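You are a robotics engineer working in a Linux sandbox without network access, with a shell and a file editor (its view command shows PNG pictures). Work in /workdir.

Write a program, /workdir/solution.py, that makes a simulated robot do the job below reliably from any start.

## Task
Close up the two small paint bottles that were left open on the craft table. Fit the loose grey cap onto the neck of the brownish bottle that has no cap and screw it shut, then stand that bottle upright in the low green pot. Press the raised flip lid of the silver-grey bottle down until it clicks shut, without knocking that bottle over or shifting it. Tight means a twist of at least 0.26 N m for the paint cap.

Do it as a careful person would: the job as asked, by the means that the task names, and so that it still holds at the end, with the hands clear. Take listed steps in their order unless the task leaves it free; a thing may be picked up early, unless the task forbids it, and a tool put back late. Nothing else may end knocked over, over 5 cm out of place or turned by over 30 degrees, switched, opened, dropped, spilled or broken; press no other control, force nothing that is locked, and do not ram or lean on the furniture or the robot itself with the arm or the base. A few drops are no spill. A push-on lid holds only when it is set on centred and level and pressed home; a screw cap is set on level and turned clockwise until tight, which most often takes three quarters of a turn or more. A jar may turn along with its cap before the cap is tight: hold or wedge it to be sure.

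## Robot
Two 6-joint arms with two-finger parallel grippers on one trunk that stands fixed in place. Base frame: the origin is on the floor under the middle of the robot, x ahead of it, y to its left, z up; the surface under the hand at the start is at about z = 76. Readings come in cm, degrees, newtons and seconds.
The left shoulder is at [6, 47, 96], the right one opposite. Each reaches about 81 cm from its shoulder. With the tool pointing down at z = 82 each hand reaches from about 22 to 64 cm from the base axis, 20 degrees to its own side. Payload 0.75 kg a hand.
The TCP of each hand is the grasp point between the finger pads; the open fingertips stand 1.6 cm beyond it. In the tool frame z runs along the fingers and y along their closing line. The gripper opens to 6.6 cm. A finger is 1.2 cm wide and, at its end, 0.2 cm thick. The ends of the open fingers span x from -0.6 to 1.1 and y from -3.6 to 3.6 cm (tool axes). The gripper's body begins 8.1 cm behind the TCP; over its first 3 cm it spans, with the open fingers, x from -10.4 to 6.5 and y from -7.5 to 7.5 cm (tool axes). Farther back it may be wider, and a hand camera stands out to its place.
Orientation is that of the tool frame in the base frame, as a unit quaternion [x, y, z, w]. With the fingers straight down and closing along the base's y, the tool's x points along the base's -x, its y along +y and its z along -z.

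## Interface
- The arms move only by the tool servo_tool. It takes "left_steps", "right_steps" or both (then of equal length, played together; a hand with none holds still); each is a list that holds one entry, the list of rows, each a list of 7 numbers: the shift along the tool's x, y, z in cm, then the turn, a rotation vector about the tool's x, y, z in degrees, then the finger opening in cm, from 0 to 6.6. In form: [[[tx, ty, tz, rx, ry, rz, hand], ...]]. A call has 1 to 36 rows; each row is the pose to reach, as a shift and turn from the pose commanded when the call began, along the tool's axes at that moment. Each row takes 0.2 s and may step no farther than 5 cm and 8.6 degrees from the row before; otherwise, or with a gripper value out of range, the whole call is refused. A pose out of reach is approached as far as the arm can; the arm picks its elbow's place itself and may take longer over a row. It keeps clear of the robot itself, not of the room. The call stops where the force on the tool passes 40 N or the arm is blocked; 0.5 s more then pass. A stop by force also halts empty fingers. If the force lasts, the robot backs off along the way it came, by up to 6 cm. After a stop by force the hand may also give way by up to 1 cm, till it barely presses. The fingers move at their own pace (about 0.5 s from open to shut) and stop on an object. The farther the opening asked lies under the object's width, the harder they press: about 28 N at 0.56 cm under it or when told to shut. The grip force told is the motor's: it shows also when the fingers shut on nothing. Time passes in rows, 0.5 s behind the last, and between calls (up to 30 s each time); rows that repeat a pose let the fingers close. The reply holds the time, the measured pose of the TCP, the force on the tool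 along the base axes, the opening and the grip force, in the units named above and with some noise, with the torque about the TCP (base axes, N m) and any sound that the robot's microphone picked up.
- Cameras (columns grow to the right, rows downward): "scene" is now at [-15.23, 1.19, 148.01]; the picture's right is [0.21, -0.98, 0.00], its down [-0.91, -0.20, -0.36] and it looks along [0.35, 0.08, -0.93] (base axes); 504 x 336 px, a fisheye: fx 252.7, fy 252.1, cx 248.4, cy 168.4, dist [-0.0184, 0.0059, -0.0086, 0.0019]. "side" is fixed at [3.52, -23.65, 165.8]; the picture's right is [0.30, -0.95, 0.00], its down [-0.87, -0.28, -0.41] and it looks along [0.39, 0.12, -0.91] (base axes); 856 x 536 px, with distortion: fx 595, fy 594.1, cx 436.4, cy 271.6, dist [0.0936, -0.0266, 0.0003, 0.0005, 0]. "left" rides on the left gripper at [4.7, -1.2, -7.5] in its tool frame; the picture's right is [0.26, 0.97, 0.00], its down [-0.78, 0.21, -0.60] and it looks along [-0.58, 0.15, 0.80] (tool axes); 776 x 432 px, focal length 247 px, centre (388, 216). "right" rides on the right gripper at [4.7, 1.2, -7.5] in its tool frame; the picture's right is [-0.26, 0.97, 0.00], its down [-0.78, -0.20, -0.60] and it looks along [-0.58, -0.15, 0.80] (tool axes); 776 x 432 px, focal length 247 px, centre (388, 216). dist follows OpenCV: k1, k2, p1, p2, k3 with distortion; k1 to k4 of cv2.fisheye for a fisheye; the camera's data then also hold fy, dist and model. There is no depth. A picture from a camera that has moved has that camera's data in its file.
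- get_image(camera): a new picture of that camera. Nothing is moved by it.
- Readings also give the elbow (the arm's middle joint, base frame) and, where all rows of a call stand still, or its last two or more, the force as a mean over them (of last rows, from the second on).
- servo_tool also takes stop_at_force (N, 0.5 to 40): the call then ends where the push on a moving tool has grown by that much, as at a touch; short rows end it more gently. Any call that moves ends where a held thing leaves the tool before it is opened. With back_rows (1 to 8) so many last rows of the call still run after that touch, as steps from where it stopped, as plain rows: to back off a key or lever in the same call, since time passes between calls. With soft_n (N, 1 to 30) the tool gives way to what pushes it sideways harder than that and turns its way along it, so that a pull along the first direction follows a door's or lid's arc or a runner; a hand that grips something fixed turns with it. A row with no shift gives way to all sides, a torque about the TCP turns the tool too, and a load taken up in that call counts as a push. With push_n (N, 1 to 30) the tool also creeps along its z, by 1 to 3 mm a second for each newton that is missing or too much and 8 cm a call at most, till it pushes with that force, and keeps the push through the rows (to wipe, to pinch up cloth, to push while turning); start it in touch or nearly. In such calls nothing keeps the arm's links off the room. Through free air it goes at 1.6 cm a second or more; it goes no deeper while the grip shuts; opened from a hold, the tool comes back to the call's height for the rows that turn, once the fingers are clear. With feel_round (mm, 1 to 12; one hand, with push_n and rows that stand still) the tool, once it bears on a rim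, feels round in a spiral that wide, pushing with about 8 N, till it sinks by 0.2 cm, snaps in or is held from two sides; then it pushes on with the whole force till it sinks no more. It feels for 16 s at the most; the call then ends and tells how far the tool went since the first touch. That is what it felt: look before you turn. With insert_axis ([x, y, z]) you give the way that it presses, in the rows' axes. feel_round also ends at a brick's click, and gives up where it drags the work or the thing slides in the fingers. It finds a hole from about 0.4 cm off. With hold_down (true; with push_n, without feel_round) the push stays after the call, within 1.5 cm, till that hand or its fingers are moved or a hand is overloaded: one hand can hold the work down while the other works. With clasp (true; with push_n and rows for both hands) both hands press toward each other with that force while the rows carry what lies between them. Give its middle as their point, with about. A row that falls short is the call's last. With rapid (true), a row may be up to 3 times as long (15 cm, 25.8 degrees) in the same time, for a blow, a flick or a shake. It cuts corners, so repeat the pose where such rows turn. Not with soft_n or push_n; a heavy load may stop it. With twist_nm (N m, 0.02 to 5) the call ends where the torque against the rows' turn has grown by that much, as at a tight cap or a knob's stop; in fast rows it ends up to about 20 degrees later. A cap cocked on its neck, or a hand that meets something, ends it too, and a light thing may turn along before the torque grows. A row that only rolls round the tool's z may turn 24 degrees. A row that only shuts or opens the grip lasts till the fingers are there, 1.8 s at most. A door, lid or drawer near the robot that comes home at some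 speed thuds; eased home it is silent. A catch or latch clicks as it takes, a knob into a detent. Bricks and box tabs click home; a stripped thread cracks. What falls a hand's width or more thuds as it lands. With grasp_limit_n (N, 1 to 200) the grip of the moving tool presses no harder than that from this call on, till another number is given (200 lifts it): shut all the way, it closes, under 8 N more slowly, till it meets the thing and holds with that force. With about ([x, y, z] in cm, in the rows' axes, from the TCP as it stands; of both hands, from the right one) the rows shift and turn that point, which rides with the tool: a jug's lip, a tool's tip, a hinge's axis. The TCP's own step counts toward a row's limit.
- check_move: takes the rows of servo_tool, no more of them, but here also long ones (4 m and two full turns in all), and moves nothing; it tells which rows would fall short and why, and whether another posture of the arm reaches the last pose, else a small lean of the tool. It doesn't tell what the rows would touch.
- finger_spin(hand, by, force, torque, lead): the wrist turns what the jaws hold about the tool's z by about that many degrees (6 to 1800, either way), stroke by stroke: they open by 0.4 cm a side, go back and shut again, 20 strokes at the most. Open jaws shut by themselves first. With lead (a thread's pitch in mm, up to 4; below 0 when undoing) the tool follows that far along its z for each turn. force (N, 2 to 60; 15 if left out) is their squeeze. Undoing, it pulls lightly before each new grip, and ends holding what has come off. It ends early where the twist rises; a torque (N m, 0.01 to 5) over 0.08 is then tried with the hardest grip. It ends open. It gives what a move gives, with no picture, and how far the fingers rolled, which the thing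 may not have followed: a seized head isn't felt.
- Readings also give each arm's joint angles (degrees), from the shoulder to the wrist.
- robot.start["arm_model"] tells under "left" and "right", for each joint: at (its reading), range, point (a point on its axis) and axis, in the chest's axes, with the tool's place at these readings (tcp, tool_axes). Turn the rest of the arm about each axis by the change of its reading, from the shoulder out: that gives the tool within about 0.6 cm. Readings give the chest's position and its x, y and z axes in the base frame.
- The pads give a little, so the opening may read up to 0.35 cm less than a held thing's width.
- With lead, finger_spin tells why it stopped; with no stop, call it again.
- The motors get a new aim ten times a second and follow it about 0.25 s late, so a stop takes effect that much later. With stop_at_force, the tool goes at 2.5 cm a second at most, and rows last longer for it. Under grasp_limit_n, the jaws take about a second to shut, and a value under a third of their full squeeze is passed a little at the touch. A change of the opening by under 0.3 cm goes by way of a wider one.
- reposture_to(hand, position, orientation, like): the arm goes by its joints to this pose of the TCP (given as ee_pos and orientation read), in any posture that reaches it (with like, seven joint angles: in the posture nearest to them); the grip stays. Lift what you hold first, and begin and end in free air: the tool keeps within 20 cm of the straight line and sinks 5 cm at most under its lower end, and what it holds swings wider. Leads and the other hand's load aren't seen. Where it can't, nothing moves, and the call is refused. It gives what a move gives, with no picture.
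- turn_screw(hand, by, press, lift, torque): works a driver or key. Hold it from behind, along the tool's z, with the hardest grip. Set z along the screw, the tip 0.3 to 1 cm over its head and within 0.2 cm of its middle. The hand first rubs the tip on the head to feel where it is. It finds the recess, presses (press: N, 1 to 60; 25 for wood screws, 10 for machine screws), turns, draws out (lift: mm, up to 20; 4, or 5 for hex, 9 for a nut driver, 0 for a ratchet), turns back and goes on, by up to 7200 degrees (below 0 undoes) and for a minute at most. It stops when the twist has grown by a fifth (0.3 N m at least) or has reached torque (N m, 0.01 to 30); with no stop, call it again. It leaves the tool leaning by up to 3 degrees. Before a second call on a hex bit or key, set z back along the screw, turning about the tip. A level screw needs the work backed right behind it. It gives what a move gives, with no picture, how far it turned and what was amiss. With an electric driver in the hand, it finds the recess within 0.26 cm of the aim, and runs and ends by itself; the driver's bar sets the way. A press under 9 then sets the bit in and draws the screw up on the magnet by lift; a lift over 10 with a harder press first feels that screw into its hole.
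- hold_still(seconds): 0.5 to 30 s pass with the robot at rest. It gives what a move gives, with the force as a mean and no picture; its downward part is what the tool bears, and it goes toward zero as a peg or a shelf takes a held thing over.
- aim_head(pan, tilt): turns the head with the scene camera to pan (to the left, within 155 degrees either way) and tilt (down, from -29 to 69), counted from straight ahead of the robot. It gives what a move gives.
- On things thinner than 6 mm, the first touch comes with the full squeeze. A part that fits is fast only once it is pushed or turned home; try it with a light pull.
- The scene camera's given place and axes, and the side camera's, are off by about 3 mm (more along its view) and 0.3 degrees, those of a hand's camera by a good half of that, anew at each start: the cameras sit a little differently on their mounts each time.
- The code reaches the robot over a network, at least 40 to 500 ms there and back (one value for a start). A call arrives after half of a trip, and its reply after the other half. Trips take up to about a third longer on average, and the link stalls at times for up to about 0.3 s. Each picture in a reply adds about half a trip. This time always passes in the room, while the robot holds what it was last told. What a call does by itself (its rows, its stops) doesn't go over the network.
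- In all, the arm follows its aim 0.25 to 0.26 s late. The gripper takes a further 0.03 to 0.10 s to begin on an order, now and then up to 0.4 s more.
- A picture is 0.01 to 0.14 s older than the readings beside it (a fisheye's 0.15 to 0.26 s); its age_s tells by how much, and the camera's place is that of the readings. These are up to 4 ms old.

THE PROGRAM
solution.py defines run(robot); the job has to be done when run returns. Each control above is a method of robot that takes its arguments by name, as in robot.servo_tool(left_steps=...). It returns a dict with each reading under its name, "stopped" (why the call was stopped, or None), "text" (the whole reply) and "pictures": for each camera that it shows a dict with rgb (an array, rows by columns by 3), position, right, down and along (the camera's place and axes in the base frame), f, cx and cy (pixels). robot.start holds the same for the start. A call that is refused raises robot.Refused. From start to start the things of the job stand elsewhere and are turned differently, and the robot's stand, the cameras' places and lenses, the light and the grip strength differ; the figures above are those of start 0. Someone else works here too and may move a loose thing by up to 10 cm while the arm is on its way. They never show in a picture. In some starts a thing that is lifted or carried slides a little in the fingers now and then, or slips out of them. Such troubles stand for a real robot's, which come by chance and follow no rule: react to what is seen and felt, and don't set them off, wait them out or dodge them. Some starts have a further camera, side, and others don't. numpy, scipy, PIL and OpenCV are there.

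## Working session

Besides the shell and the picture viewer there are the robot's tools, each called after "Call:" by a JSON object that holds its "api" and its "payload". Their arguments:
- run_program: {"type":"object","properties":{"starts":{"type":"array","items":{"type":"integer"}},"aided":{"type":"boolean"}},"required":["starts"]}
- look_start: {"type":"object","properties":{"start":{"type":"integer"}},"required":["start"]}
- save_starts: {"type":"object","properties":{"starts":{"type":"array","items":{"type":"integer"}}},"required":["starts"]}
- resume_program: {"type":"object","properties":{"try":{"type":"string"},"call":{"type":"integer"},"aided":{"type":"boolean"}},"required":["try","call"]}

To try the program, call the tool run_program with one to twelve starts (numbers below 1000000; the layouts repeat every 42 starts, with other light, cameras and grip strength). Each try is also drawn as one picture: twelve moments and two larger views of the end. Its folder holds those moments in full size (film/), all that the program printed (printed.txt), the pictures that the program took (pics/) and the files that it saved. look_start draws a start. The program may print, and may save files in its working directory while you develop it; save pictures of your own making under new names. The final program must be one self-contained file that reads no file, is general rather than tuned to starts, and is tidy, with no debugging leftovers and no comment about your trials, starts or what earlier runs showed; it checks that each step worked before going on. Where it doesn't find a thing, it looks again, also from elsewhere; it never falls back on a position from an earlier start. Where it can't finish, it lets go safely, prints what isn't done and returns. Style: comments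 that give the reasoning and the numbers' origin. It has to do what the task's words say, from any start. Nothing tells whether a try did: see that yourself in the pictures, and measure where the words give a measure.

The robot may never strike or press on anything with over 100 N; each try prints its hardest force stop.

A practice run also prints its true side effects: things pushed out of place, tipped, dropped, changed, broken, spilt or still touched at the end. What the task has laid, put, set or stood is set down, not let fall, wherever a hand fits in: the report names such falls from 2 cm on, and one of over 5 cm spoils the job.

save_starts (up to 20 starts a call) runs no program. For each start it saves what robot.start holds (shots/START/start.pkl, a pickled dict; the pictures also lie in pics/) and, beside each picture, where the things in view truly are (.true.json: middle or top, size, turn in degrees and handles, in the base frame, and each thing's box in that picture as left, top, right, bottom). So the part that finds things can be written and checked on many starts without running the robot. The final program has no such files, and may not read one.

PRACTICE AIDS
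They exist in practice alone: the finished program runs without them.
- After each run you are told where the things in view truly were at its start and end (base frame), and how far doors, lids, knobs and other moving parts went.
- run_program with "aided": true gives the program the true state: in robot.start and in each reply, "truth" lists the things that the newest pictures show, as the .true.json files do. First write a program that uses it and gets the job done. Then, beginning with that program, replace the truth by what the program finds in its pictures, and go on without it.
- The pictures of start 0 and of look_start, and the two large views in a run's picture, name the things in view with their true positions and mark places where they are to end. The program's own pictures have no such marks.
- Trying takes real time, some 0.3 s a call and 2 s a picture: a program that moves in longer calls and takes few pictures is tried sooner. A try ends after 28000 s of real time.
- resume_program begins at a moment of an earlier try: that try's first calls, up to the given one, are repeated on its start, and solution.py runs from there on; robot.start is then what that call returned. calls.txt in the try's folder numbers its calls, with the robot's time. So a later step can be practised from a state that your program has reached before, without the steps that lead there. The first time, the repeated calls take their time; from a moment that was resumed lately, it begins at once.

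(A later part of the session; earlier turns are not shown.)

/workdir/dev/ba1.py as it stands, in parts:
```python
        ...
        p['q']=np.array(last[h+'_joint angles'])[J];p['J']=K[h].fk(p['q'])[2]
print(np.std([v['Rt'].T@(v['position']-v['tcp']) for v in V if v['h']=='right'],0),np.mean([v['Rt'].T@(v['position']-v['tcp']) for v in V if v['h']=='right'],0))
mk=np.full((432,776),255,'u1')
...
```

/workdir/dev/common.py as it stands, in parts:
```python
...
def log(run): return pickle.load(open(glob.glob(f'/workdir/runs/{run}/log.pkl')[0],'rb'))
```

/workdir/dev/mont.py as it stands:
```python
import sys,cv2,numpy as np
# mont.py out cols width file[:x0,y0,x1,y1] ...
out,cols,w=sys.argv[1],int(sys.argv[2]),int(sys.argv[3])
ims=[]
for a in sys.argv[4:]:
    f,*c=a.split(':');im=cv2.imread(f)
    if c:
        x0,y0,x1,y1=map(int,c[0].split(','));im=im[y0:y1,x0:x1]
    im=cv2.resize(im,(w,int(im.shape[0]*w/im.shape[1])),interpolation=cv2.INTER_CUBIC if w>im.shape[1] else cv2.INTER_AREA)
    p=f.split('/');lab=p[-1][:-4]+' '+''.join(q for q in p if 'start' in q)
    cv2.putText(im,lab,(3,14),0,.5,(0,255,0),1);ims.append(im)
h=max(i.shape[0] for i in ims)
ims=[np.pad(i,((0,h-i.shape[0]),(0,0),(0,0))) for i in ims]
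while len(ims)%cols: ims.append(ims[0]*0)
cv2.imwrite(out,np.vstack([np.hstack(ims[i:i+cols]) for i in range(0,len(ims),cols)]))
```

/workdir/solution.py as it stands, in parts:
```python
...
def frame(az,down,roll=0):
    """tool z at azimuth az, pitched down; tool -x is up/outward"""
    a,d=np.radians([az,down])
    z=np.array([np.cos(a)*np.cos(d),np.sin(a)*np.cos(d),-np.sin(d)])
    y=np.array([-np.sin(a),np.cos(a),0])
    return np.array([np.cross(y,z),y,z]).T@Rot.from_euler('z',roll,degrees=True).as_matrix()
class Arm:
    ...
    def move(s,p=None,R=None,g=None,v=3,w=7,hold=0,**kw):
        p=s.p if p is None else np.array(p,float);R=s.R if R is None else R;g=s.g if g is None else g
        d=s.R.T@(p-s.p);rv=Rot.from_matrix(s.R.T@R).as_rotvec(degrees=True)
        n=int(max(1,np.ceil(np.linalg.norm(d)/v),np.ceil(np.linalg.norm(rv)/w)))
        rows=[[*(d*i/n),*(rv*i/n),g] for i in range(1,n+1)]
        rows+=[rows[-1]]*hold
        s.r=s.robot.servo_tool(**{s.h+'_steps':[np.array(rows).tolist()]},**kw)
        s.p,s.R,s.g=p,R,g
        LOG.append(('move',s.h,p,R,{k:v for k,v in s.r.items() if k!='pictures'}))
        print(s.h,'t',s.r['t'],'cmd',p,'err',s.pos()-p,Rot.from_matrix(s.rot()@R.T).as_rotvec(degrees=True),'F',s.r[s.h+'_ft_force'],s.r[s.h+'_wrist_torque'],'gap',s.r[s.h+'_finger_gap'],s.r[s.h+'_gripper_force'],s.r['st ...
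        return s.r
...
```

```bash
cd /workdir/dev; cat > p1_motion.py <<'E'
import cv2
import numpy as np
from scipy import ndimage, sparse
from scipy.spatial.transform import Rotation

UP = np.array([0.0, 0.0, 1.0])
TABLE = 76.0        # height of the table top
OPEN = 6.6          # widest opening of a gripper
TIP = 1.6           # the fingertips stand this far beyond the TCP


class Trouble(Exception):
    """A step did not work; the text says what was seen or felt."""


# ---------------------------------------------------------------- geometry

def unit(v):
    return v / np.maximum(np.linalg.norm(v, axis=-1, keepdims=True), 1e-9)


def turn(rotvec):
    """Rotation matrix of a rotation vector in degrees."""
    return Rotation.from_rotvec(rotvec, degrees=True).as_matrix()


def rotvec(matrix):
    return Rotation.from_matrix(matrix).as_rotvec(degrees=True)


def heading(azimuth):
    return turn(UP * azimuth)[:, 0]


def azimuth_of(v):
    return np.degrees(np.arctan2(v[1], v[0]))


def wrap(angle, period=360.0):
    return (angle + period / 2) % period - period / 2


def above(point, height):
    """The point at that height over the table, plumb with the given one."""
    return np.array([point[0], point[1], TABLE + height])


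def apart(a, b):
    """Distance in the table's plane."""
    return np.linalg.norm(np.asarray(a)[..., :2] - np.asarray(b)[..., :2], axis=-1)


def tool_axes(azimuth, pitch=90.0):
    """Fingers toward the azimuth, dipped by the pitch, closing level, the camera underneath."""
    return turn(UP * azimuth) @ turn([0.0, 90.0 + pitch, 0.0])


# ---------------------------------------------------------------- the arms

class Link:
    """The robot together with its newest readings."""

    def __init__(self, robot):
        self.robot = robot
        self.readings = robot.start

    def call(self, control, **arguments):
        self.readings = getattr(self.robot, control)(**arguments)
        return self.readings


class Arm:
    """One arm, steered by where its tool truly is."""

    JOINTS = [0, 1, 3, 4, 5, 6]     # the third of the seven listed joints is a dummy
    # Friction: a joint follows only once its command leads it by this many degrees (measured
    # lag of the readings, less a fifth so that reversing does not overshoot).
    LEAD_DOWN = np.array([-0.15, -1.05, -0.50, -0.25, -0.25, -0.25])
    LEAD_UP = np.array([0.15, 0.55, 0.35, 0.25, 0.25, 0.25])

    def __init__(self, link, side):
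        self.link, self.side = link, side
        model = link.readings["arm_model"][side]
        chest = np.array(link.readings["chest position"])
        self.zero = np.array(model["at"])[self.JOINTS]
        self.limits = np.array(model["range"])[self.JOINTS]
        self.points = np.array(model["point"])[self.JOINTS] + chest
        self.axes = unit(np.array(model["axis"])[self.JOINTS])
        self.tcp = np.array(model["tcp"]) + chest
        self.tool = turn(rotvec(np.array(model["tool_axes"]).T))
        self.shoulder = self.points[1]
        self.offset = np.zeros(6)   # true joint angles less their readings
        self.mount = np.zeros(6)    # shift and turn of the camera on its mount
        self.lead = np.zeros(6)     # commanded joint angles less their readings
        self.opening = OPEN
        self.aim = self.joints()

    def read(self, name):
        return np.array(self.link.readings[f"{self.side}_{name}"], float)

    def forward(self, q):
        """Place, axes and Jacobian (cm and degrees per degree) of the tool at joint angles q."""
        rot, shift, axes, points = np.eye(3), np.zeros(3), [], []
        for axis, point, step in zip(self.axes, self.points,
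                                     turn(self.axes * (q - self.zero)[:, None])):
            axes.append(rot @ axis)
            points.append(rot @ point + shift)
            shift = shift + rot @ (point - step @ point)
            rot = rot @ step
        place = rot @ self.tcp + shift
        jacobian = np.hstack([np.radians(np.cross(axes, place - np.array(points))), axes]).T
        return place, rot @ self.tool, jacobian

    def inverse(self, place, axes, q):
        """Joint angles near q that give this pose, or None if it is out of reach."""
        for _ in range(40):
            now, now_axes, jacobian = self.forward(q)
            miss = np.r_[place - now, rotvec(axes @ now_axes.T)]
            if np.abs(miss).max() < 0.004:
                break
            step = np.linalg.solve(jacobian.T @ jacobian + 1e-4 * np.eye(6), jacobian.T @ miss)
            q = q + step / max(1.0, np.abs(step).max() / 15)
        inside = np.all((q > self.limits[:, 0]) & (q < self.limits[:, 1]))
        return q if inside and np.abs(miss).max() < 0.1 else None

    def joints(self):
        """Joint readings, sharpened by the TCP's reading, which is rounded more finely."""
        q = self.read("joint angles")[self.JOINTS]
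        place, _, jacobian = self.forward(q)
        return q + np.linalg.pinv(jacobian[:3], rcond=0.05) @ (self.read("ee_pos") - place)

    def pose(self):
        return self.forward(self.joints() + self.offset)[:2]

    def bearing(self, point):
        """Azimuth in which the arm stretches to reach the point."""
        return azimuth_of(point - self.shoulder)

    def rows(self, rows, **options):
        """Play rows of servo_tool as they are; the opening is added to each."""
        rows = [[*map(float, row), float(self.opening)] for row in rows]
        reply = self.link.call("servo_tool", **{f"{self.side}_steps": [rows]}, **options)
        self.aim = self.joints() + self.lead
        return reply

    def follow(self, path, **options):
        """Run through true joint angles, each joint's command leading it across its friction."""
        for first in range(0, len(path), 30):
            start, start_axes, _ = self.forward(self.aim)
            q, rows = self.joints(), []
            for target in np.array(path[first:first + 30]) - self.offset:
                self.lead = np.clip(self.lead + 8 * (target - q), self.LEAD_DOWN, self.LEAD_UP)
                place, axes, _ = self.forward(target + self.lead)
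                row = np.r_[start_axes.T @ (place - start), rotvec(start_axes.T @ axes)]
                last = rows[-1] if rows else np.zeros(6)
                if np.linalg.norm(rotvec(turn(last[3:]).T @ turn(row[3:]))) > 8.4:
                    rows.append((last + row) / 2)
                rows.append(row)
                q = target
            reply = self.rows(rows + rows[-1:], **options)
            if reply["stopped"]:
                break
        return reply

    def line(self, place, axes, pace, q=None):
        """Joint angles along the straight way to a pose, pace cm or 6 degrees a row."""
        q = self.joints() + self.offset if q is None else q
        start, start_axes, _ = self.forward(q)
        swing = rotvec(axes @ start_axes.T)
        count = int(max(np.linalg.norm(place - start) / pace, np.linalg.norm(swing) / 6)) + 1
        path = []
        for part in np.arange(1, count + 1) / count:
            q = self.inverse(start + part * (place - start), turn(part * swing) @ start_axes, q)
            if q is None:
                raise Trouble(f"the {self.side} arm does not reach {np.round(place)}")
            path.append(q)
        return path

    def move(self, place, axes=None, pace=3.0, within=None, **options):
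        """Go straight to a pose; with `within`, correct until the TCP is that close (cm)."""
        axes = self.pose()[1] if axes is None else axes
        for _ in range(10):
            reply = self.follow(self.line(place, axes, pace), **options)
            if reply["stopped"] or not within or np.linalg.norm(self.pose()[0] - place) < within:
                break
        return reply

    def swing(self, q):
        """Go by the joints, which also passes the straight wrist where no line does."""
        start = self.joints() + self.offset
        path = [start]
        poses = [self.forward(start)]
        for angles in np.linspace(start, q, 200):
            place, axes, _ = pose = self.forward(angles)
            if (np.linalg.norm(place - poses[-1][0]) > 2.5 or np.abs(angles - path[-1]).max() > 7
                    or np.linalg.norm(rotvec(axes @ poses[-1][1].T)) > 5):
                path.append(angles)
                poses.append(pose)
        return self.follow(path[1:] + [q])

    def posture(self, place, axes):
        """Joint angles for a pose with the forearm rolled least, or None if out of reach."""
        waist = self.bearing(place) * self.axes[0, 2]
        found = [self.inverse(place, axes, np.array([waist, 25, 90, 0, wrist, 0.0]))
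                 for wrist in (60, -30)]
        return min((q for q in found if q is not None), key=lambda q: abs(q[3]), default=None)

    def grip(self, opening, wait=4, **options):
        """Set the fingers and return the gap they come to."""
        self.opening = opening
        self.rows(np.zeros((wait, 6)), **options)
        return float(self.read("finger_gap"))
E
cat > p2_camera.py <<'E'


# ---------------------------------------------------------------- pictures

class View:
    """A picture and the true pose of the camera that took it."""

    def __init__(self, picture, arm=None):
        self.picture, self.arm = picture, arm
        self.rgb = np.ascontiguousarray(picture["rgb"], np.uint8)
        self.focal = np.array([picture["f"], picture.get("fy", picture["f"])])
        self.centre = np.array([picture["cx"], picture["cy"]])
        self.place = self.given_place = np.array(picture["position"], float)
        self.axes = self.given_axes = turn(rotvec(
            np.array([picture["right"], picture["down"], picture["along"]]).T))
        self.free = np.zeros(self.rgb.shape[:2], np.uint8)   # where no finger hides the room
        self.free[3:-3, 3:-3] = 1
        if arm:
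            self.joints = arm.joints()
            self.gap = float(arm.read("finger_gap"))
            self.correct()
            self.mask_fingers()

    def true_pose(self, offset, mount):
        """The camera's place and axes, given the errors of the joints and of its mount."""
        read, read_axes, _ = self.arm.forward(self.joints)
        place, axes, _ = self.arm.forward(self.joints + offset)
        return (place + axes @ (read_axes.T @ (self.given_place - read) + mount[:3]),
                axes @ turn(mount[3:]) @ read_axes.T @ self.given_axes)

    def correct(self, play=0.0):
        self.place, self.axes = self.true_pose(self.arm.offset + play, self.arm.mount)

    def mask_fingers(self):
        for poly in [np.array([(0,285),(130,250),(305,168),(328,195),(280,432),(0,432)]),np.array([(458,128),(690,135),(776,105),(776,432),(610,432),(458,168)])]:
            if self.arm.side == "left":
                poly[:, 0] = 776 - poly[:, 0]
            cv2.fillPoly(self.free, [poly], 0)

    def project(self, points):
        """Pixels (column, row) of points in the base frame."""
        local = (points - self.place) @ self.axes
        flat = local[..., :2] / np.maximum(local[..., 2:], 1e-3)
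        if self.picture.get("model") == "fisheye":
            radius = np.linalg.norm(flat, axis=-1, keepdims=True) + 1e-9
            angle = np.arctan(radius)
            flat = flat * angle * np.polyval([*self.picture["dist"][::-1], 1], angle ** 2) / radius
        return flat * self.focal + self.centre


def sample(image, pixels, how=cv2.INTER_LINEAR):
    """Image values at an array of pixels (rows by columns by 2); zero outside the image."""
    return cv2.remap(image, np.clip(pixels, -9, 9999).astype(np.float32), None, how)


def table_grid(x_range, y_range, step):
    x, y = np.meshgrid(np.arange(*x_range, step), np.arange(*y_range, step), indexing="ij")
    return np.stack([x, y, np.full_like(x, TABLE)], axis=-1)


# ---------------------------------------------------------------- self-calibration

def table_features(view):
    """Marks in a picture, described as seen from straight above so that all views agree."""
    grid = table_grid((22, 88), (-62, 38), 0.1)
    pixels = view.project(grid)
    plan = sample(cv2.cvtColor(view.rgb, cv2.COLOR_RGB2GRAY), pixels, cv2.INTER_CUBIC)
    mask = cv2.erode(sample(view.free, pixels, cv2.INTER_NEAREST), np.ones((15, 15), np.uint8))
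    sift = cv2.SIFT_create(contrastThreshold=0.012)
    # The strongest mark of each 1.2 cm cell, so that they spread over the whole picture.
    cells = {(int(k.pt[0] / 12), int(k.pt[1] / 12)): k
             for k in sorted(sift.detect(plan, mask), key=lambda k: k.response) if k.size < 15}
    if len(cells) < 15:
        return None
    for key in cells.values():
        key.angle = 0
    keys, descriptors = sift.compute(plan, list(cells.values()))
    spots = np.array([(k.pt[1] - 0.25, k.pt[0] - 0.25, 0.0) for k in keys]) * 0.1 + grid[0, 0]
    return spots, (spots - view.place) @ view.axes, descriptors


def match_views(views):
    """Marks seen twice: the two views' numbers and the two rays in their cameras' axes."""
    features = [(i, f) for i, f in enumerate(map(table_features, views)) if f]
    numbers, rays = [], []
    for count, (i, (spots_i, rays_i, marks_i)) in enumerate(features):
        for j, (spots_j, rays_j, marks_j) in features[:count]:
            pairs = np.array([(best.queryIdx, best.trainIdx) for best, second
                              in cv2.BFMatcher().knnMatch(marks_i, marks_j, k=2)
                              if best.distance < 0.75 * second.distance])
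            if len(pairs) < 15:
                continue
            _, good = cv2.findHomography(spots_i[pairs[:, 0], :2], spots_j[pairs[:, 1], :2],
                                         cv2.RANSAC, 1.0)
            if good is not None and good.sum() >= 12:
                pairs = pairs[good[:, 0] > 0]
                numbers += [(i, j)] * len(pairs)
                rays += [(rays_i[a], rays_j[b]) for a, b in pairs]
    return np.array(numbers, int).reshape(-1, 2), np.array(rays).reshape(-1, 2, 3)


def ray_misses(origins, rays):
    """How far pairs of rays pass each other, in units of the 0.3 px that a mark is good for."""
    slopes = rays / rays[..., 2:]
    hits = origins + slopes * (TABLE + 0.5 - origins[..., 2:])
    noise = np.linalg.norm(hits - origins, axis=(1, 2))[:, None] * 0.3 / 247
    miss = (hits[:, 0, :2] - hits[:, 1, :2]) / noise
    spread = (slopes[:, 0, :2] - slopes[:, 1, :2]) / noise
    # Each mark takes the height that suits it best, within some 4 cm of the table.
    height = -(miss * spread).sum(1) / ((spread ** 2).sum(1) + 4.0 ** -2)
    return np.c_[miss + spread * height[:, None], height / 4.0]


def calibrate(arms, views):
    """Find the joint and mount errors that make the rays to the same marks meet.

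    Returns for each arm how many pairs of rays bear the result out.
    """
    numbers, rays = match_views(views)
    if len(numbers) < 100:
        return [0] * len(arms)
    # Expected sizes, from the robot's description: joints 2.5 degrees, mount 2 mm and 0.2
    # degrees; and for each picture a little flex of the joints.
    size = np.r_[np.tile([2.5] * 6 + [0.2] * 6, len(arms)),
                 np.tile([0.07] * 3 + [0.15] * 3, len(views))]
    slots = [np.r_[12 * arms.index(view.arm) + np.arange(12), 12 * len(arms) + 6 * k + np.arange(6)]
             for k, view in enumerate(views)]
    columns = np.repeat((6 * numbers[..., None] + np.arange(6)).reshape(-1, 12), 3, axis=0)
    errors = np.zeros(len(size))
    for tolerance in np.maximum(1.5, 40 * 0.55 ** np.arange(10)):
        places, axes = np.zeros((len(views), 3)), np.zeros((len(views), 3, 3))
        chain = np.zeros((6 * len(views), len(size)))   # how each error moves each camera
        for k, (view, slot) in enumerate(zip(views, slots)):
            own = np.r_[errors[slot[:6]] + errors[slot[12:]], errors[slot[6:12]]]
            places[k], axes[k] = view.true_pose(own[:6], own[6:])
            for n, nudged in enumerate(own + 1e-3 * np.eye(12)):
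                place, turned = view.true_pose(nudged[:6], nudged[6:])
                change = np.r_[place - places[k], rotvec(turned @ axes[k].T)] / 1e-3
                chain[6 * k:6 * k + 6, slot[n::12]] = change[:, None]
        origins, lines = places[numbers], np.einsum("nkij,nkj->nki", axes[numbers], rays)
        miss = ray_misses(origins, lines)
        slopes = np.stack([ray_misses(origins + d[:, :3], lines + np.cross(np.radians(d[:, 3:]), lines))
                           - miss for d in 1e-4 * np.eye(12).reshape(12, 2, 6)], axis=-1) / 1e-4
        # 0.3: the same mark comes up in many pairs. The rest fades false matches out.
        weight = 0.3 / np.sqrt(1 + (miss ** 2).sum(1, keepdims=True) / tolerance ** 2)
        system = sparse.csr_matrix(((slopes * weight[..., None]).ravel(), columns.ravel(),
                                    12 * np.arange(miss.size + 1)), (miss.size, len(chain)))
        errors -= np.linalg.solve(
            chain.T @ (system.T @ system).toarray() @ chain + np.diag(size ** -2.0),
            chain.T @ (system.T @ (miss * weight).ravel()) + errors / size ** 2)
    for k, arm in enumerate(arms):
        arm.offset, arm.mount = errors[12 * k:12 * k + 12].reshape(2, 6)
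    for view, slot in zip(views, slots):
        view.correct(errors[slot[12:]])
    met = numbers[np.linalg.norm(miss, axis=1) < 2].ravel()
    return [sum(views[k].arm is arm for k in met) for arm in arms]
E
cat > dbg.py <<'E'


# ======== development wrapper
import pickle as _pk, time as _tm, traceback as _tb
np.set_printoptions(precision=2, suppress=True, linewidth=200)
_LOG = []
_TXT = open('dbg.txt', 'w') if __name__ != 'offline' else None
def dbg(*a):
    print(*a, file=_TXT, flush=True)
class _Spy:
    def __init__(s, robot):
        s._r = robot; s.start = robot.start; s.Refused = robot.Refused; s.n = 0
        _LOG.append(('start', {}, {k: v for k, v in robot.start.items() if k != 'pictures'}))
    def __getattr__(s, name):
        def f(**kw):
            r = getattr(s._r, name)(**kw); s.n += 1
            _LOG.append((name, kw, r))
            if name != 'get_image':
                h = kw.get('hand') or ('left' if 'left_steps' in kw else 'right')
                extra = {k: v for k, v in r.items() if k not in s.start and 'allow a turn' not in k and k != 'truth'}
                if 't' in r:
                    dbg(f'  #{s.n}', name[:6], h[0], 't', r['t'], 'p', r[h + '_ee_pos'], 'q6', r[h + '_joint angles'][6], 'F', r[h + '_ft_force'], 'T', r[h + '_wrist_torque'], 'g', r[h + '_finger_gap'], r[h + '_gripper_force'], {k: v for k, v in kw.items() if 'steps' not in k} or '', r['stopped'] or '', extra or '')
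                else: dbg(f'  #{s.n}', name, r['text'])
            else: dbg(f'  #{s.n} pic', kw['camera'])
            return r
        return f
def note(key, val): _LOG.append(('note', key, val))
_run = run
def run(robot):
    t = _tm.process_time()
    try: _run(_Spy(robot))
    except Exception: print(_tb.format_exc()[-700:]); dbg(_tb.format_exc())
    dbg('cpu', _tm.process_time() - t)
    _pk.dump(_LOG, open('log.pkl', 'wb'))
E
cat > x_common.py <<'E'
SURVEY = {"right": [((30, -42, 102), 0, 100), ((40, -32, 99), -40, 100), ((42, -24, 96), 20, 80),
                    ((46, -22, 96), 100, 95), ((36, -14, 102), 30, 100), ((42, -4, 96), 40, 60), ((36,-30,100),0,90)],
          "left": [((36, 18, 100), 0, 95), ((44, 16, 97), -100, 90), ((38, 4, 98), -30, 72),
                   ((40, 0, 95), -50, 50), ((42, 14, 95), -65, 55)]}
def snap(link, arm):
    r = link.robot.get_image(camera=arm.side)
    return View(r['pictures'][arm.side], arm)
def truth(link, show=()):
    o = {}
    T = link.robot.get_image(camera='scene')['truth'] + link.robot.get_image(camera='right')['truth']
    for t in T:
        n = t['name']
        if n == 'water pot' and 'centre' in t: o['pot'] = t
        elif n == 'silver paint bottle': o['silver'] = t
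        elif n == 'silver bottle flip lid': o['lid'] = t
        elif n == 'stone taupe paint bottle': o['brown'] = t
        elif n == 'stone taupe bottle flip lid': o['caplid'] = t
    for t in T:
        if t['name'] == 'paint cap' and 'caplid' in o and np.linalg.norm(np.array(t['centre']) - o['caplid']['centre']) < 2.5: o['cap'] = t
    for k in show: dbg('TRUE', k, {a: b for a, b in o.get(k, {}).items() if a in ('centre', 'yaw', 'tilt', 'now', 'axis')})
    return o
def survey(robot):
    link = Link(robot); L, R = Arm(link, 'left'), Arm(link, 'right')
    link.call('aim_head', pan=-14, tilt=50)
    L.move(np.array([30, 28, 102.]), tool_axes(-20, 90))
    views = []
    for arm in (R, L):
        for p, a, d in SURVEY[arm.side]:
            arm.move(np.array(p, float), tool_axes(a, d)); views.append(snap(link, arm))
    dbg('calib', calibrate([L, R], views), L.offset, L.mount, R.offset, R.mount)
    note('calib', [L.offset, L.mount, R.offset, R.mount])
    return link, L, R
def resumed(robot, run):
    link = Link(robot); L, R = Arm(link, 'left'), Arm(link, 'right')
    L.offset, L.mount, R.offset, R.mount = map(np.array, run)
    note('calib', [L.offset, L.mount, R.offset, R.mount])
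    return link, L, R
def where(arm, tag=''):
    p, a = arm.pose(); dbg('POSE', tag, arm.side, p, 'z', np.degrees(a[:, 2]), 'y', np.degrees(a[2, 1]))
E
cat > x1.py <<'E'
def run(robot):
    link, L, R = survey(robot)
    o = truth(link, ['brown', 'cap'])
    b = np.array(o['brown']['centre']); W = np.array([35, -4, TABLE])
    ax = tool_axes(R.bearing(b), 70)
    R.move(above(b, 18) - 3 * heading(R.bearing(b)), ax); snap(link, R)
    R.move(above(b, 6.5) - 6 * ax[:, 2], ax, within=.15); snap(link, R)
    b = np.array(truth(link)['brown']['centre'])
    R.move(above(b, 6.5), ax, pace=1, within=.1); where(R); snap(link, R)
    R.grip(4.5); snap(link, R)
    R.grip(0); truth(link, ['brown'])
    R.move(above(b, 7.3), ax, pace=.5, within=.2)
    R.move(above(W, 7.3), ax, pace=1, within=.2); truth(link, ['brown'])
    R.move(above(W, 6.5), ax, pace=.3, within=.1); where(R); truth(link, ['brown'])
    R.grip(OPEN)
    R.move(above(W, 6.5) - 7 * ax[:, 2], ax, pace=1.5)
    o = truth(link, ['brown', 'cap']); c = np.array(o['cap']['centre']); b = np.array(o['brown']['centre'])
    ax = tool_axes(0)
    R.move(above(c, 15), ax); snap(link, R)
    la = tool_axes(L.bearing(b), 20); back = heading(L.bearing(b))
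    L.move(above(b, 19) - 8 * back, tool_axes(L.bearing(b), 55))
    L.swing(L.posture(above(b, 9) - 8 * back, la)); where(L); snap(link, L)
    L.move(above(b, 4.8) - 5 * back, la, pace=1.5, within=.2); snap(link, L)
    L.move(above(b, 4.8), la, pace=1, within=.1); where(L); snap(link, L)
    L.grip(0); snap(link, L); c = np.array(truth(link, ['brown', 'cap'])['cap']['centre'])
    R.move(above(c, 6), ax, within=.15); snap(link, R)
    R.move(above(c, 2.0), ax, pace=.8, within=.08); where(R); snap(link, R)
    R.grip(0); truth(link, ['cap'])
    R.move(above(c, 13.5), ax, pace=2); where(R); truth(link, ['cap'])
    ax = tool_axes(L.bearing(b) + 30)
    R.move(above(b, 13.5), ax, within=.15); where(R); truth(link, ['cap', 'brown']); snap(link, L)
    R.move(above(b, 11.9), ax, pace=.5, within=.08); where(R); truth(link, ['cap', 'brown']); snap(link, L)
    robot.get_image(camera='side')
E
cat > mk.sh <<'E'
cd /workdir/dev; cat p1_motion.py p2_camera.py x_common.py "$@" dbg.py > ../solution.py
E
sh mk.sh x1.py
```

```text
(no output)
```

Call:
{"api": "run_program", "payload": {"starts": [0], "aided": true}}

```text
start 0: the program ran to its end; ended at 120 s after 111 calls; force stops 0; side effects: paint taupe is still touched; paint taupe/cap is still touched; picture: runs/005_start0/film.png
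truly, at the start (base frame, cm): stone taupe paint bottle middle [43.7, -17.0, 80.7], turned -36.0 degrees; water pot top [34.3, -37.6, 76.4], turned -153.0 degrees; silver bottle flip lid middle [48.2, -1.4, 87.2], turned to 70.0 degrees (shut 0.0, open 150.0); paint cap middle [47.0, -1.0, 84.9], turned 180.0 degrees; silver paint bottle middle [47.0, -1.0, 80.7], turned 180.0 degrees; water pot middle [34.3, -37.6, 79.2], turned -153.0 degrees; stone taupe bottle flip lid middle [47.0, -27.0, 78.0], turned to -0.0 degrees (shut 0.0, open 150.0); paint cap middle [47.0, -27.0, 76.8], turned 180.0 degrees; flat paintbrush middle [57.8, -19.7, 77.2], turned 0.0 degrees; red paint dish middle [45.0, -63.0, 77.3], turned 180.0 degrees; blank canvas middle [63.0, -56.0, 76.8], turned -92.0 degrees; clay heart middle [64.4, -11.6, 77.4], turned 180.0 degrees; tea biscuit middle [67.5, 18.8, 79.2], turned 177.0 degrees; tea biscuit middle [68.2, 17.2, 79.0], turned 177.0 degrees; grape middle [69.1, 14.1, 78.5], turned 180.0 degrees; grape middle [70.4, 13.3, 79.9], turned 180.0 degrees
truly, at the end (base frame, cm): stone taupe paint bottle middle [35.4, -4.6, 80.7], turned -38.0 degrees; water pot top [34.3, -37.6, 76.4], turned -153.0 degrees; silver bottle flip lid middle [48.2, -1.4, 87.2], turned to 70.0 degrees (shut 0.0, open 150.0); stone taupe bottle flip lid middle [35.0, -4.4, 87.9], turned to -0.0 degrees (shut 0.0, open 150.0); paint cap middle [35.0, -4.4, 86.7], turned 150.0 degrees; silver paint bottle middle [47.0, -1.0, 80.7], turned 180.0 degrees; paint cap middle [47.0, -1.0, 84.9], turned 180.0 degrees; flat paintbrush middle [57.8, -19.7, 77.2], turned 0.0 degrees; clay heart middle [64.4, -11.6, 77.4], turned 180.0 degrees; water pot middle [34.3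, -37.6, 79.2], turned -153.0 degrees; clay flower middle [69.9, -21.9, 78.9], turned 180.0 degrees; grape middle [69.1, 14.1, 78.5], turned 180.0 degrees; grape middle [70.4, 13.3, 79.9], turned 180.0 degrees; tea biscuit middle [68.2, 17.2, 79.0], turned 177.0 degrees; grape middle [71.7, 11.6, 80.7], turned 180.0 degrees; tea biscuit middle [67.5, 18.8, 79.2], turned 177.0 degrees
truly, parts that move: silver bottle flip lid turns from 0 (shut) to 150 (open) degrees: 70 at the start, 70 to 70 on the way, 70 at the end; stone taupe bottle flip lid turns from 0 (shut) to 150 (open) degrees: -0 at the start, -0 to -0 on the way, -0 at the end; raw sienna bottle flip lid turns from 0 (shut) to 150 (open) degrees: 0 at the start, 0 to 0 on the way, 0 at the end
```

```bash
cd /workdir/runs/005_start0; grep -v '^  #' dbg.txt; grep -c . dbg.txt; grep -B9 'POSE' dbg.txt | tail -26 | cut -c1-60; ls pics/*png | tail -22 | tr '\n' ' '
```

```text
calib [1292, 2336] [ 1.52 -0.99  0.66 -2.36 -0.31  2.71] [ 0.15 -0.06 -0.07  0.12 -0.01 -0.02] [-1.5  -0.24  0.37  3.92  1.54 -0.15] [-0.01 -0.03 -0.13  0.02 -0.    0.  ]
TRUE brown {'centre': [43.7, -17.0, 80.7], 'yaw': -36.0, 'tilt': 0}
TRUE cap {'centre': [47.0, -27.0, 76.8], 'yaw': 180.0, 'tilt': 0}
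POSE  right [ 43.69 -16.92  82.54] z [ 15.47  12.03 -53.84] y -0.20498686226382137
TRUE brown {'centre': [43.9, -17.2, 80.7], 'yaw': -37.0, 'tilt': 1}
TRUE brown {'centre': [35.0, -4.5, 81.5], 'yaw': -37.0, 'tilt': 1}
POSE  right [34.96 -3.95 82.54] z [ 15.56  12.09 -53.8 ] y -0.08379380029541703
TRUE brown {'centre': [35.1, -4.5, 80.7], 'yaw': -38.0, 'tilt': 0}
TRUE brown {'centre': [35.1, -4.6, 80.7], 'yaw': -38.0, 'tilt': 0}
TRUE cap {'centre': [47.0, -27.0, 76.8], 'yaw': 180.0, 'tilt': 0}
POSE  left [31.3   2.41 84.96] z [ 26.55 -46.81 -19.67] y -0.020394477703535155
POSE  left [35.15 -4.54 80.79] z [ 26.35 -46.96 -19.58] y -0.1858195165250608
TRUE brown {'centre': [35.3, -4.5, 80.7], 'yaw': -38.0, 'tilt': 0}
TRUE cap {'centre': [47.0, -27.0, 76.8], 'yaw': 180.0, 'tilt': 0}
POSE  right [ 47.02 -27.25  77.98] z [ -0.01  -0.37 -57.29] y -0.36738208474354733
TRUE cap {'centre': [47.0, -27.4, 76.8], 'yaw': 180.0, 'tilt': 0}
POSE  right [ 46.8  -26.81  89.27] z [ -0.51   0.15 -57.29] y 0.15351250426284213
TRUE cap {'centre': [46.7, -26.9, 88.2], 'yaw': -180.0, 'tilt': 1}
POSE  right [35.06 -4.67 89.38] z [ -0.52   0.02 -57.29] y -0.24116992454673034
TRUE cap {'centre': [35.0, -4.5, 88.2], 'yaw': 150.0, 'tilt': 1}
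TRUE brown {'centre': [35.4, -4.6, 80.7], 'yaw': -38.0, 'tilt': 0}
POSE  right [35.04 -4.6  87.87] z [  0.29  -0.29 -57.29] y -0.10108542330030962
TRUE cap {'centre': [35.0, -4.4, 86.7], 'yaw': 150.0, 'tilt': 0}
TRUE brown {'centre': [35.4, -4.6, 80.7], 'yaw': -38.0, 'tilt': 0}
cpu 13.430926217
136
  #90 servo_ r t 106.1 p [47.62, -26.76, 77.98] q6 26.3 F [1
POSE  right [ 47.02 -27.25  77.98] z [ -0.01  -0.37 -57.29] 
  #91 pic right
  #92 servo_ r t 107.9 p [47.65, -26.8, 77.95] q6 26.3 F [8.
  #93 pic scene
  #94 pic right
TRUE cap {'centre': [47.0, -27.4, 76.8], 'yaw': 180.0, 'tilt
  #95 servo_ r t 110.1 p [47.48, -26.52, 89.3] q6 25.7 F [-3
POSE  right [ 46.8  -26.81  89.27] z [ -0.51   0.15 -57.29] 
  #96 pic scene
  #97 pic right
TRUE cap {'centre': [46.7, -26.9, 88.2], 'yaw': -180.0, 'til
  #98 servo_ r t 113.0 p [35.84, -4.11, 89.73] q6 86.5 F [-1
  #99 servo_ r t 114.0 p [35.48, -3.92, 89.35] q6 86.5 F [9.
  #100 servo_ r t 115.0 p [35.42, -4.02, 89.32] q6 86.4 F [5
  #101 servo_ r t 115.9 p [35.42, -4.06, 89.4] q6 85.6 F [-2
POSE  right [35.06 -4.67 89.38] z [ -0.52   0.02 -57.29] y -
  #102 pic scene
  #103 pic right
TRUE cap {'centre': [35.0, -4.5, 88.2], 'yaw': 150.0, 'tilt'
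TRUE brown {'centre': [35.4, -4.6, 80.7], 'yaw': -38.0, 'til
  #104 pic left
  #105 servo_ r t 117.7 p [35.53, -3.8, 88.45] q6 86.1 F [2.
  #106 servo_ r t 118.9 p [35.41, -4.13, 87.65] q6 86.6 F [-
  #107 servo_ r t 119.9 p [35.39, -3.96, 87.9] q6 86.3 F [-1
POSE  right [35.04 -4.6  87.87] z [  0.29  -0.29 -57.29] y -
pics/070_scene.png pics/071_right.png pics/073_right.png pics/077_left.png pics/080_left.png pics/082_left.png pics/085_left.png pics/086_scene.png pics/087_right.png pics/091_right.png pics/104_right.png pics/106_scene.png pics/107_right.png pics/109_scene.png pics/110_right.png pics/115_scene.png pics/116_right.png pics/117_left.png pics/121_scene.png pics/122_right.png pics/123_left.png pics/124_side.png 
```

```bash
cd /workdir/runs/005_start0; sed -n '/#74 /,/#92 /p' dbg.txt | cut -c1-55; cd pics;  python3 /workdir/dev/mont.py /tmp/a.png 2 776 091_right.png 107_right.png 116_right.png 122_right.png 080_left.png 123_left.png
```

```text
  #74 pic left
  #75 pic scene
  #76 pic right
TRUE brown {'centre': [35.3, -4.5, 80.7], 'yaw': -38.0,
TRUE cap {'centre': [47.0, -27.0, 76.8], 'yaw': 180.0, 
  #77 servo_ r t 93.2 p [47.86, -26.57, 82.21] q6 26.2 
  #78 servo_ r t 94.2 p [47.5, -26.6, 81.68] q6 25.9 F 
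  #79 servo_ r t 95.2 p [47.57, -26.61, 82.02] q6 26.1 
  #80 pic right
  #81 servo_ r t 97.3 p [47.78, -26.54, 78.24] q6 26.2 
  #82 servo_ r t 98.3 p [47.49, -26.45, 78.08] q6 25.8 
  #83 servo_ r t 99.2 p [47.64, -26.64, 77.95] q6 26.2 
  #84 servo_ r t 100.2 p [47.62, -26.33, 77.96] q6 25.9
  #85 servo_ r t 101.2 p [47.58, -26.6, 77.9] q6 26.5 F
  #86 servo_ r t 102.2 p [47.51, -26.62, 77.96] q6 25.9
  #87 servo_ r t 103.2 p [47.73, -26.39, 77.98] q6 26.7
  #88 servo_ r t 104.2 p [47.64, -26.62, 78.01] q6 25.8
  #89 servo_ r t 105.2 p [47.46, -26.3, 78.01] q6 25.8 
  #90 servo_ r t 106.1 p [47.62, -26.76, 77.98] q6 26.3
POSE  right [ 47.02 -27.25  77.98] z [ -0.01  -0.37 -57
  #91 pic right
  #92 servo_ r t 107.9 p [47.65, -26.8, 77.95] q6 26.3 
```

View /tmp/a.png

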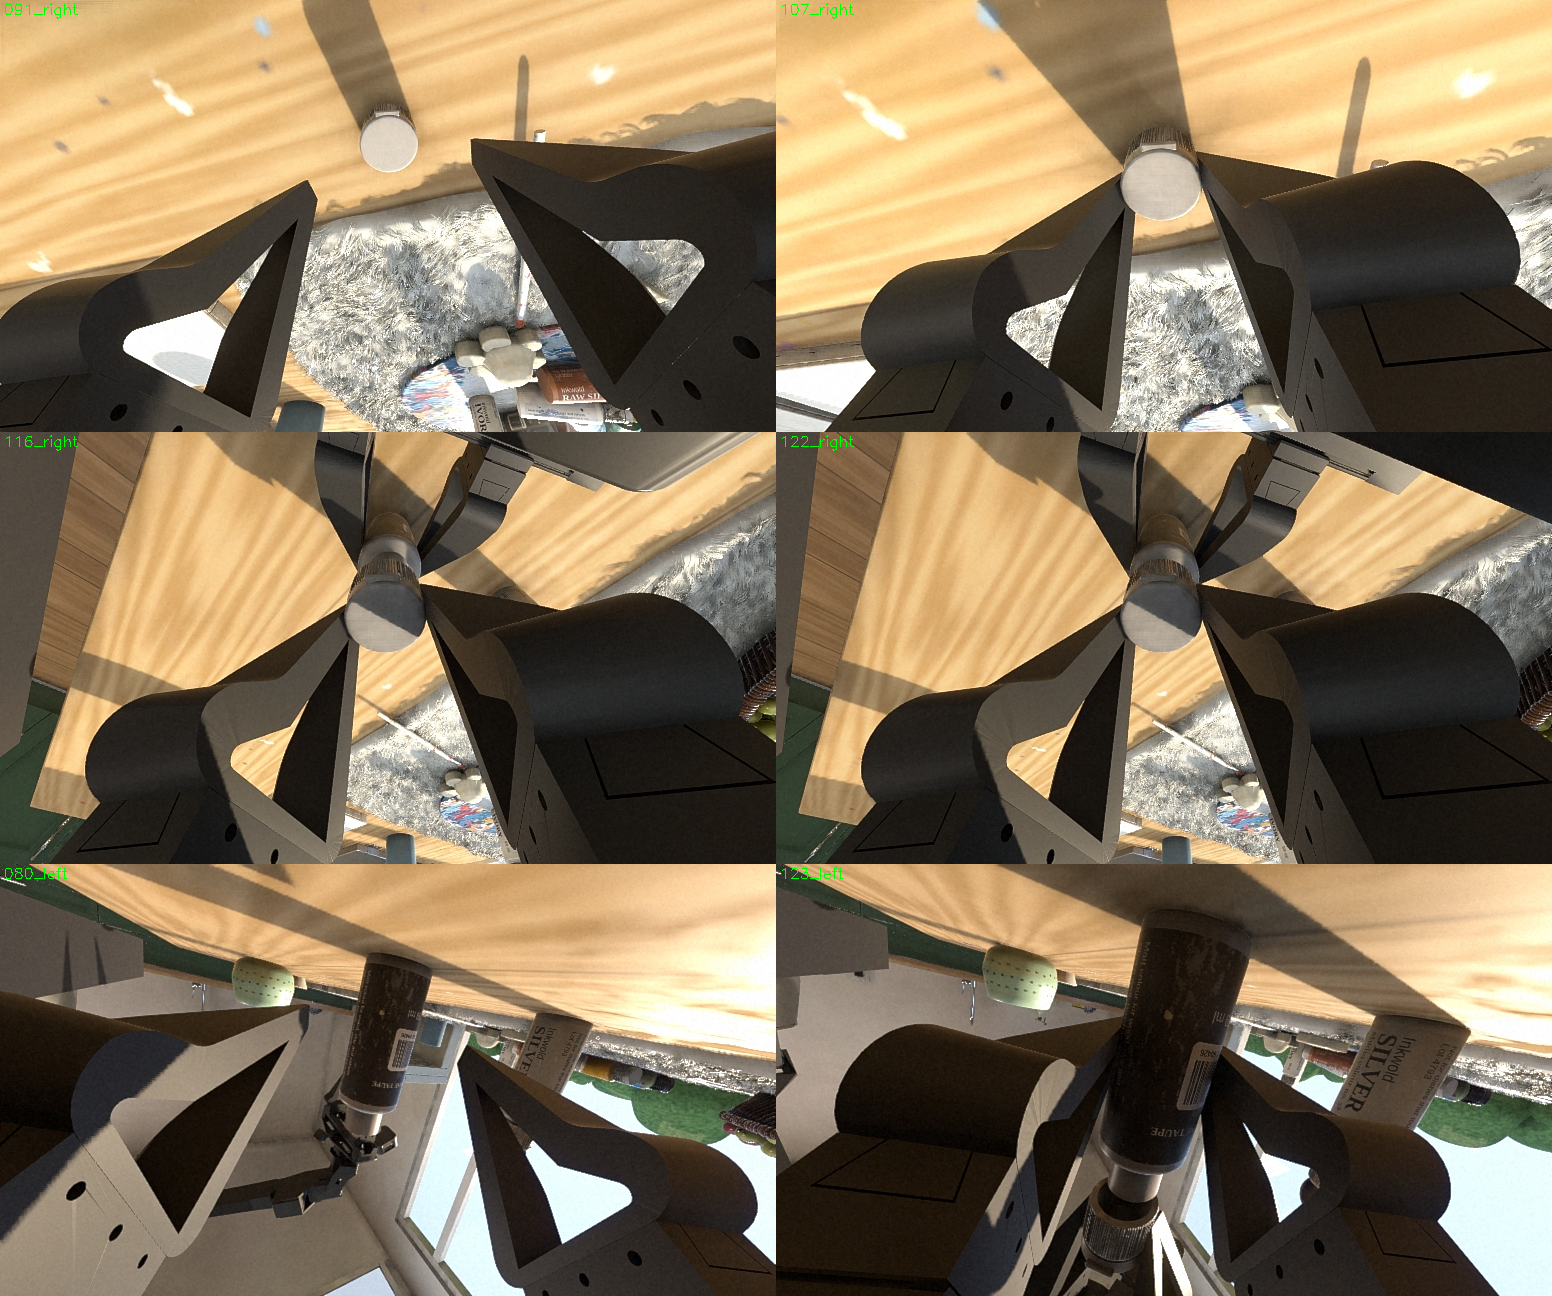

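```bash
cd /workdir/dev; cat > x2.py <<'E'
def run(robot):
    link = Link(robot); L, R = Arm(link, 'left'), Arm(link, 'right')
    L.move(np.array([30, 28, 102.]), tool_axes(-20, 90))
    R.move(np.array([35, -4, 100.]), tool_axes(0))
    R.move(np.array([35, -4, 88.]), tool_axes(0))
    aim = R.aim.copy(); rec = []
    rng = np.random.default_rng(0)
    base = aim.copy()
    seq = [np.full(6, v) * [.5, 1.5, 1, 1, 1, 1] for v in np.r_[np.arange(0, 1.2, .12), np.arange(1.2, -1.2, -.12), np.arange(-1.2, 1.2, .12)]]
    for i in range(60):
        v = rng.uniform(-1, 1, 6) * [.4, 1.7, 1, .7, .7, .7]
        seq += [v] * (1 + (i % 4 == 0) * 2)
    for v in seq:
        p0, a0, _ = R.forward(aim); aim = base + v; p, a, _ = R.forward(aim)
        R.rows([np.r_[a0.T @ (p - p0), rotvec(a0.T @ a)]] * 2)
        rec.append((aim - base, R.joints() - base))
    note('rec', np.array(rec))
E
sh mk.sh x2.py
```

```text
(no output)
```

Call:
{"api": "run_program", "payload": {"starts": [0,3], "aided": true}}

```text
start 0: the program ran to its end; ended at 146 s after 143 calls; force stops 0; side effects: none; picture: runs/006_start0/film.png
truly, at the start (base frame, cm): stone taupe paint bottle middle [43.7, -17.0, 80.7], turned -36.0 degrees; water pot top [34.3, -37.6, 76.4], turned -153.0 degrees; silver bottle flip lid middle [48.2, -1.4, 87.2], turned to 70.0 degrees (shut 0.0, open 150.0); paint cap middle [47.0, -1.0, 84.9], turned 180.0 degrees; silver paint bottle middle [47.0, -1.0, 80.7], turned 180.0 degrees; water pot middle [34.3, -37.6, 79.2], turned -153.0 degrees; stone taupe bottle flip lid middle [47.0, -27.0, 78.0], turned to -0.0 degrees (shut 0.0, open 150.0); paint cap middle [47.0, -27.0, 76.8], turned 180.0 degrees; flat paintbrush middle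 [57.8, -19.7, 77.2], turned 0.0 degrees; red paint dish middle [45.0, -63.0, 77.3], turned 180.0 degrees; blank canvas middle [63.0, -56.0, 76.8], turned -92.0 degrees; clay heart middle [64.4, -11.6, 77.4], turned 180.0 degrees; tea biscuit middle [67.5, 18.8, 79.2], turned 177.0 degrees; tea biscuit middle [68.2, 17.2, 79.0], turned 177.0 degrees; grape middle [69.1, 14.1, 78.5], turned 180.0 degrees; grape middle [70.4, 13.3, 79.9], turned 180.0 degrees
truly, at the end (base frame, cm): stone taupe paint bottle middle [43.7, -17.0, 80.7], turned -36.0 degrees; water pot top [34.3, -37.6, 76.4], turned -153.0 degrees; silver bottle flip lid middle [48.2, -1.4, 87.2], turned to 70.0 degrees (shut 0.0, open 150.0); paint cap middle [47.0, -1.0, 84.9], turned 180.0 degrees; silver paint bottle middle [47.0, -1.0, 80.7], turned 180.0 degrees; stone taupe bottle flip lid middle [47.0, -27.0, 78.0], turned to -0.0 degrees (shut 0.0, open 150.0); paint cap middle [47.0, -27.0, 76.8], turned 180.0 degrees; flat paintbrush middle [57.8, -19.7, 77.2], turned 0.0 degrees; clay heart middle [64.4, -11.6, 77.4], turned 180.0 degrees; water pot middle [34.3, -37.6, 79.2], turned -153.0 degrees; clay flower middle [69.9, -21.9, 78.9], turned 180.0 degrees; grape middle [69.1, 14.1, 78.5], turned 180.0 degrees; grape middle [70.4, 13.3, 79.9], turned 180.0 degrees; tea biscuit middle [68.2, 17.2, 79.0], turned 177.0 degrees; grape middle [71.7, 11.6, 80.7], turned 180.0 degrees; tea biscuit middle [67.5, 18.8, 79.2], turned 177.0 degrees
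truly, parts that move: silver bottle flip lid turns from 0 (shut) to 150 (open) degrees: 70 at the start, 70 to 70 on the way, 70 at the end; stone taupe bottle flip lid turns from 0 (shut) to 150 (open) degrees: -0 at the start, -0 to -0 on the way, -0 at the end

start 3: the program ran to its end; ended at 143 s after 143 calls; force stops 0; side effects: none; picture: runs/006_start3/film.png
truly, at the start (base frame, cm): stone taupe paint bottle middle [44.6, -11.0, 80.7], turned -145.0 degrees; water pot top [39.9, -39.0, 76.4], turned 36.0 degrees; silver bottle flip lid middle [48.2, 3.6, 87.2], turned to 70.0 degrees (shut 0.0, open 150.0); paint cap middle [47.0, 4.0, 84.9], turned 180.0 degrees; water pot middle [39.9, -39.0, 79.2], turned 36.0 degrees; silver paint bottle middle [47.0, 4.0, 80.7], turned -180.0 degrees; stone taupe bottle flip lid middle [47.0, -22.0, 78.0], turned to -0.0 degrees (shut 0.0, open 150.0); paint cap middle [47.0, -22.0, 76.8], turned 180.0 degrees; flat paintbrush middle [57.9, -14.7, 77.2], turned 0.0 degrees; red paint dish middle [45.0, -58.0, 77.3], turned 180.0 degrees; blank canvas middle [63.0, -51.0, 76.8], turned -92.0 degrees
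truly, at the end (base frame, cm): stone taupe paint bottle middle [44.6, -11.0, 80.7], turned -145.0 degrees; water pot top [39.9, -39.0, 76.4], turned 36.0 degrees; silver bottle flip lid middle [48.2, 3.6, 87.2], turned to 70.0 degrees (shut 0.0, open 150.0); paint cap middle [47.0, 4.0, 84.9], turned 180.0 degrees; silver paint bottle middle [47.0, 4.0, 80.7], turned -180.0 degrees; stone taupe bottle flip lid middle [47.0, -22.0, 78.0], turned to -0.0 degrees (shut 0.0, open 150.0); paint cap middle [47.0, -22.0, 76.8], turned 180.0 degrees; flat paintbrush middle [57.9, -14.7, 77.2], turned 0.0 degrees; clay heart middle [64.4, -6.6, 77.4], turned 180.0 degrees; water pot middle [39.9, -39.0, 79.2], turned 36.0 degrees; clay flower middle [69.9, -16.9, 78.9], turned -180.0 degrees; grape middle [69.1, 19.1, 78.5], turned -180.0 degrees; raw sienna paint bottle middle [76.5, -7.8, 78.9], turned -4.0 degrees; grape middle [70.4, 18.3, 79.9], turned -180.0 degrees; paint cap middle [76.9, -3.6, 78.9], turned -4.0 degrees; grape middle [71.7, 16.7, 80.7], turned -180.0 degrees
truly, parts that move: silver bottle flip lid turns from 0 (shut) to 150 (open) degrees: 70 at the start, 70 to 70 on the way, 70 at the end; stone taupe bottle flip lid turns from 0 (shut) to 150 (open) degrees: -0 at the start, -0 to -0 on the way, -0 at the end; raw sienna bottle flip lid turns from 0 (shut) to 150 (open) degrees: 0 at the start, 0 to 0 on the way, 0 at the end
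```

```bash
cd /workdir/dev; python3 -c "
from common import *
im=np.full((900,1500,3),255,'u1')
for k,s in enumerate((0,3)):
    rec=[l[2] for l in log(f'006_start{s}') if l[1]=='rec'][0]
    for j in range(6):
        sc=[150,55,90,90,90,90][j];o=np.array([125+250*j,110+450*k])
        pts=(rec[:50,:,j]*[1,-1]*sc+o).astype(int);cv2.polylines(im,[pts],False,(200,0,0))
        for p in pts:cv2.circle(im,p,2,(0,0,0),-1)
        cv2.line(im,o-[100,-100],o+[100,-100],(200,200,200))
        o=o+[0,225];sc*=.7
        x=rec[50:,0,j]-rec[49:-1,1,j];y=rec[50:,1,j]-rec[49:-1,1,j];rep=rec[50:,0,j]==rec[49:-1,0,j]
        for a,b,r in zip(x,y,rep):cv2.circle(im,(np.array([a,-b])*sc+o).astype(int),2,(0,0,255) if r else (0,0,0),-1)
        for g in np.arange(-2,2.1,.5):
            if abs(g*sc)<120:cv2.line(im,o+[int(g*sc),-4],o+[int(g*sc),4],(0,160,0))
        e=x-y
        print(s,j,'up %.2f+-%.2f down %.2f+-%.2f'%(e[y>.15].mean(),e[y>.15].std(),e[y<-.15].mean(),e[y<-.15].std()),'slow',np.mean((rec[:,0,j]-rec[:,1,j])[44:50]).round(2),np.mean((rec[:,0,j]-rec[:,1,j])[25:31]).round(2))
cv2.imwrite('/tmp/a.png',im)
"
```

```text
0 0 up 0.14+-0.09 down -0.13+-0.06 slow 0.04 -0.08
0 1 up 0.43+-0.07 down -2.02+-0.11 slow 0.36 -2.02
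0 2 up 0.48+-0.18 down -0.18+-0.19 slow 0.35 -0.27
0 3 up 0.09+-0.13 down -0.17+-0.13 slow 0.06 -0.13
0 4 up 0.03+-0.13 down -0.25+-0.17 slow -0.03 -0.17
0 5 up 0.17+-0.17 down -0.10+-0.11 slow 0.2 -0.15
3 0 up -0.10+-0.13 down -0.26+-0.11 slow -0.15 -0.33
3 1 up 0.04+-0.26 down -2.36+-0.22 slow 0.16 -2.41
3 2 up 1.43+-0.30 down 1.00+-0.37 slow 1.26 1.0
3 3 up 0.33+-0.13 down 0.13+-0.12 slow 0.39 0.1
3 4 up -0.52+-0.19 down -0.79+-0.20 slow -0.35 -0.67
3 5 up -0.12+-0.16 down -0.30+-0.15 slow -0.2 -0.45
```

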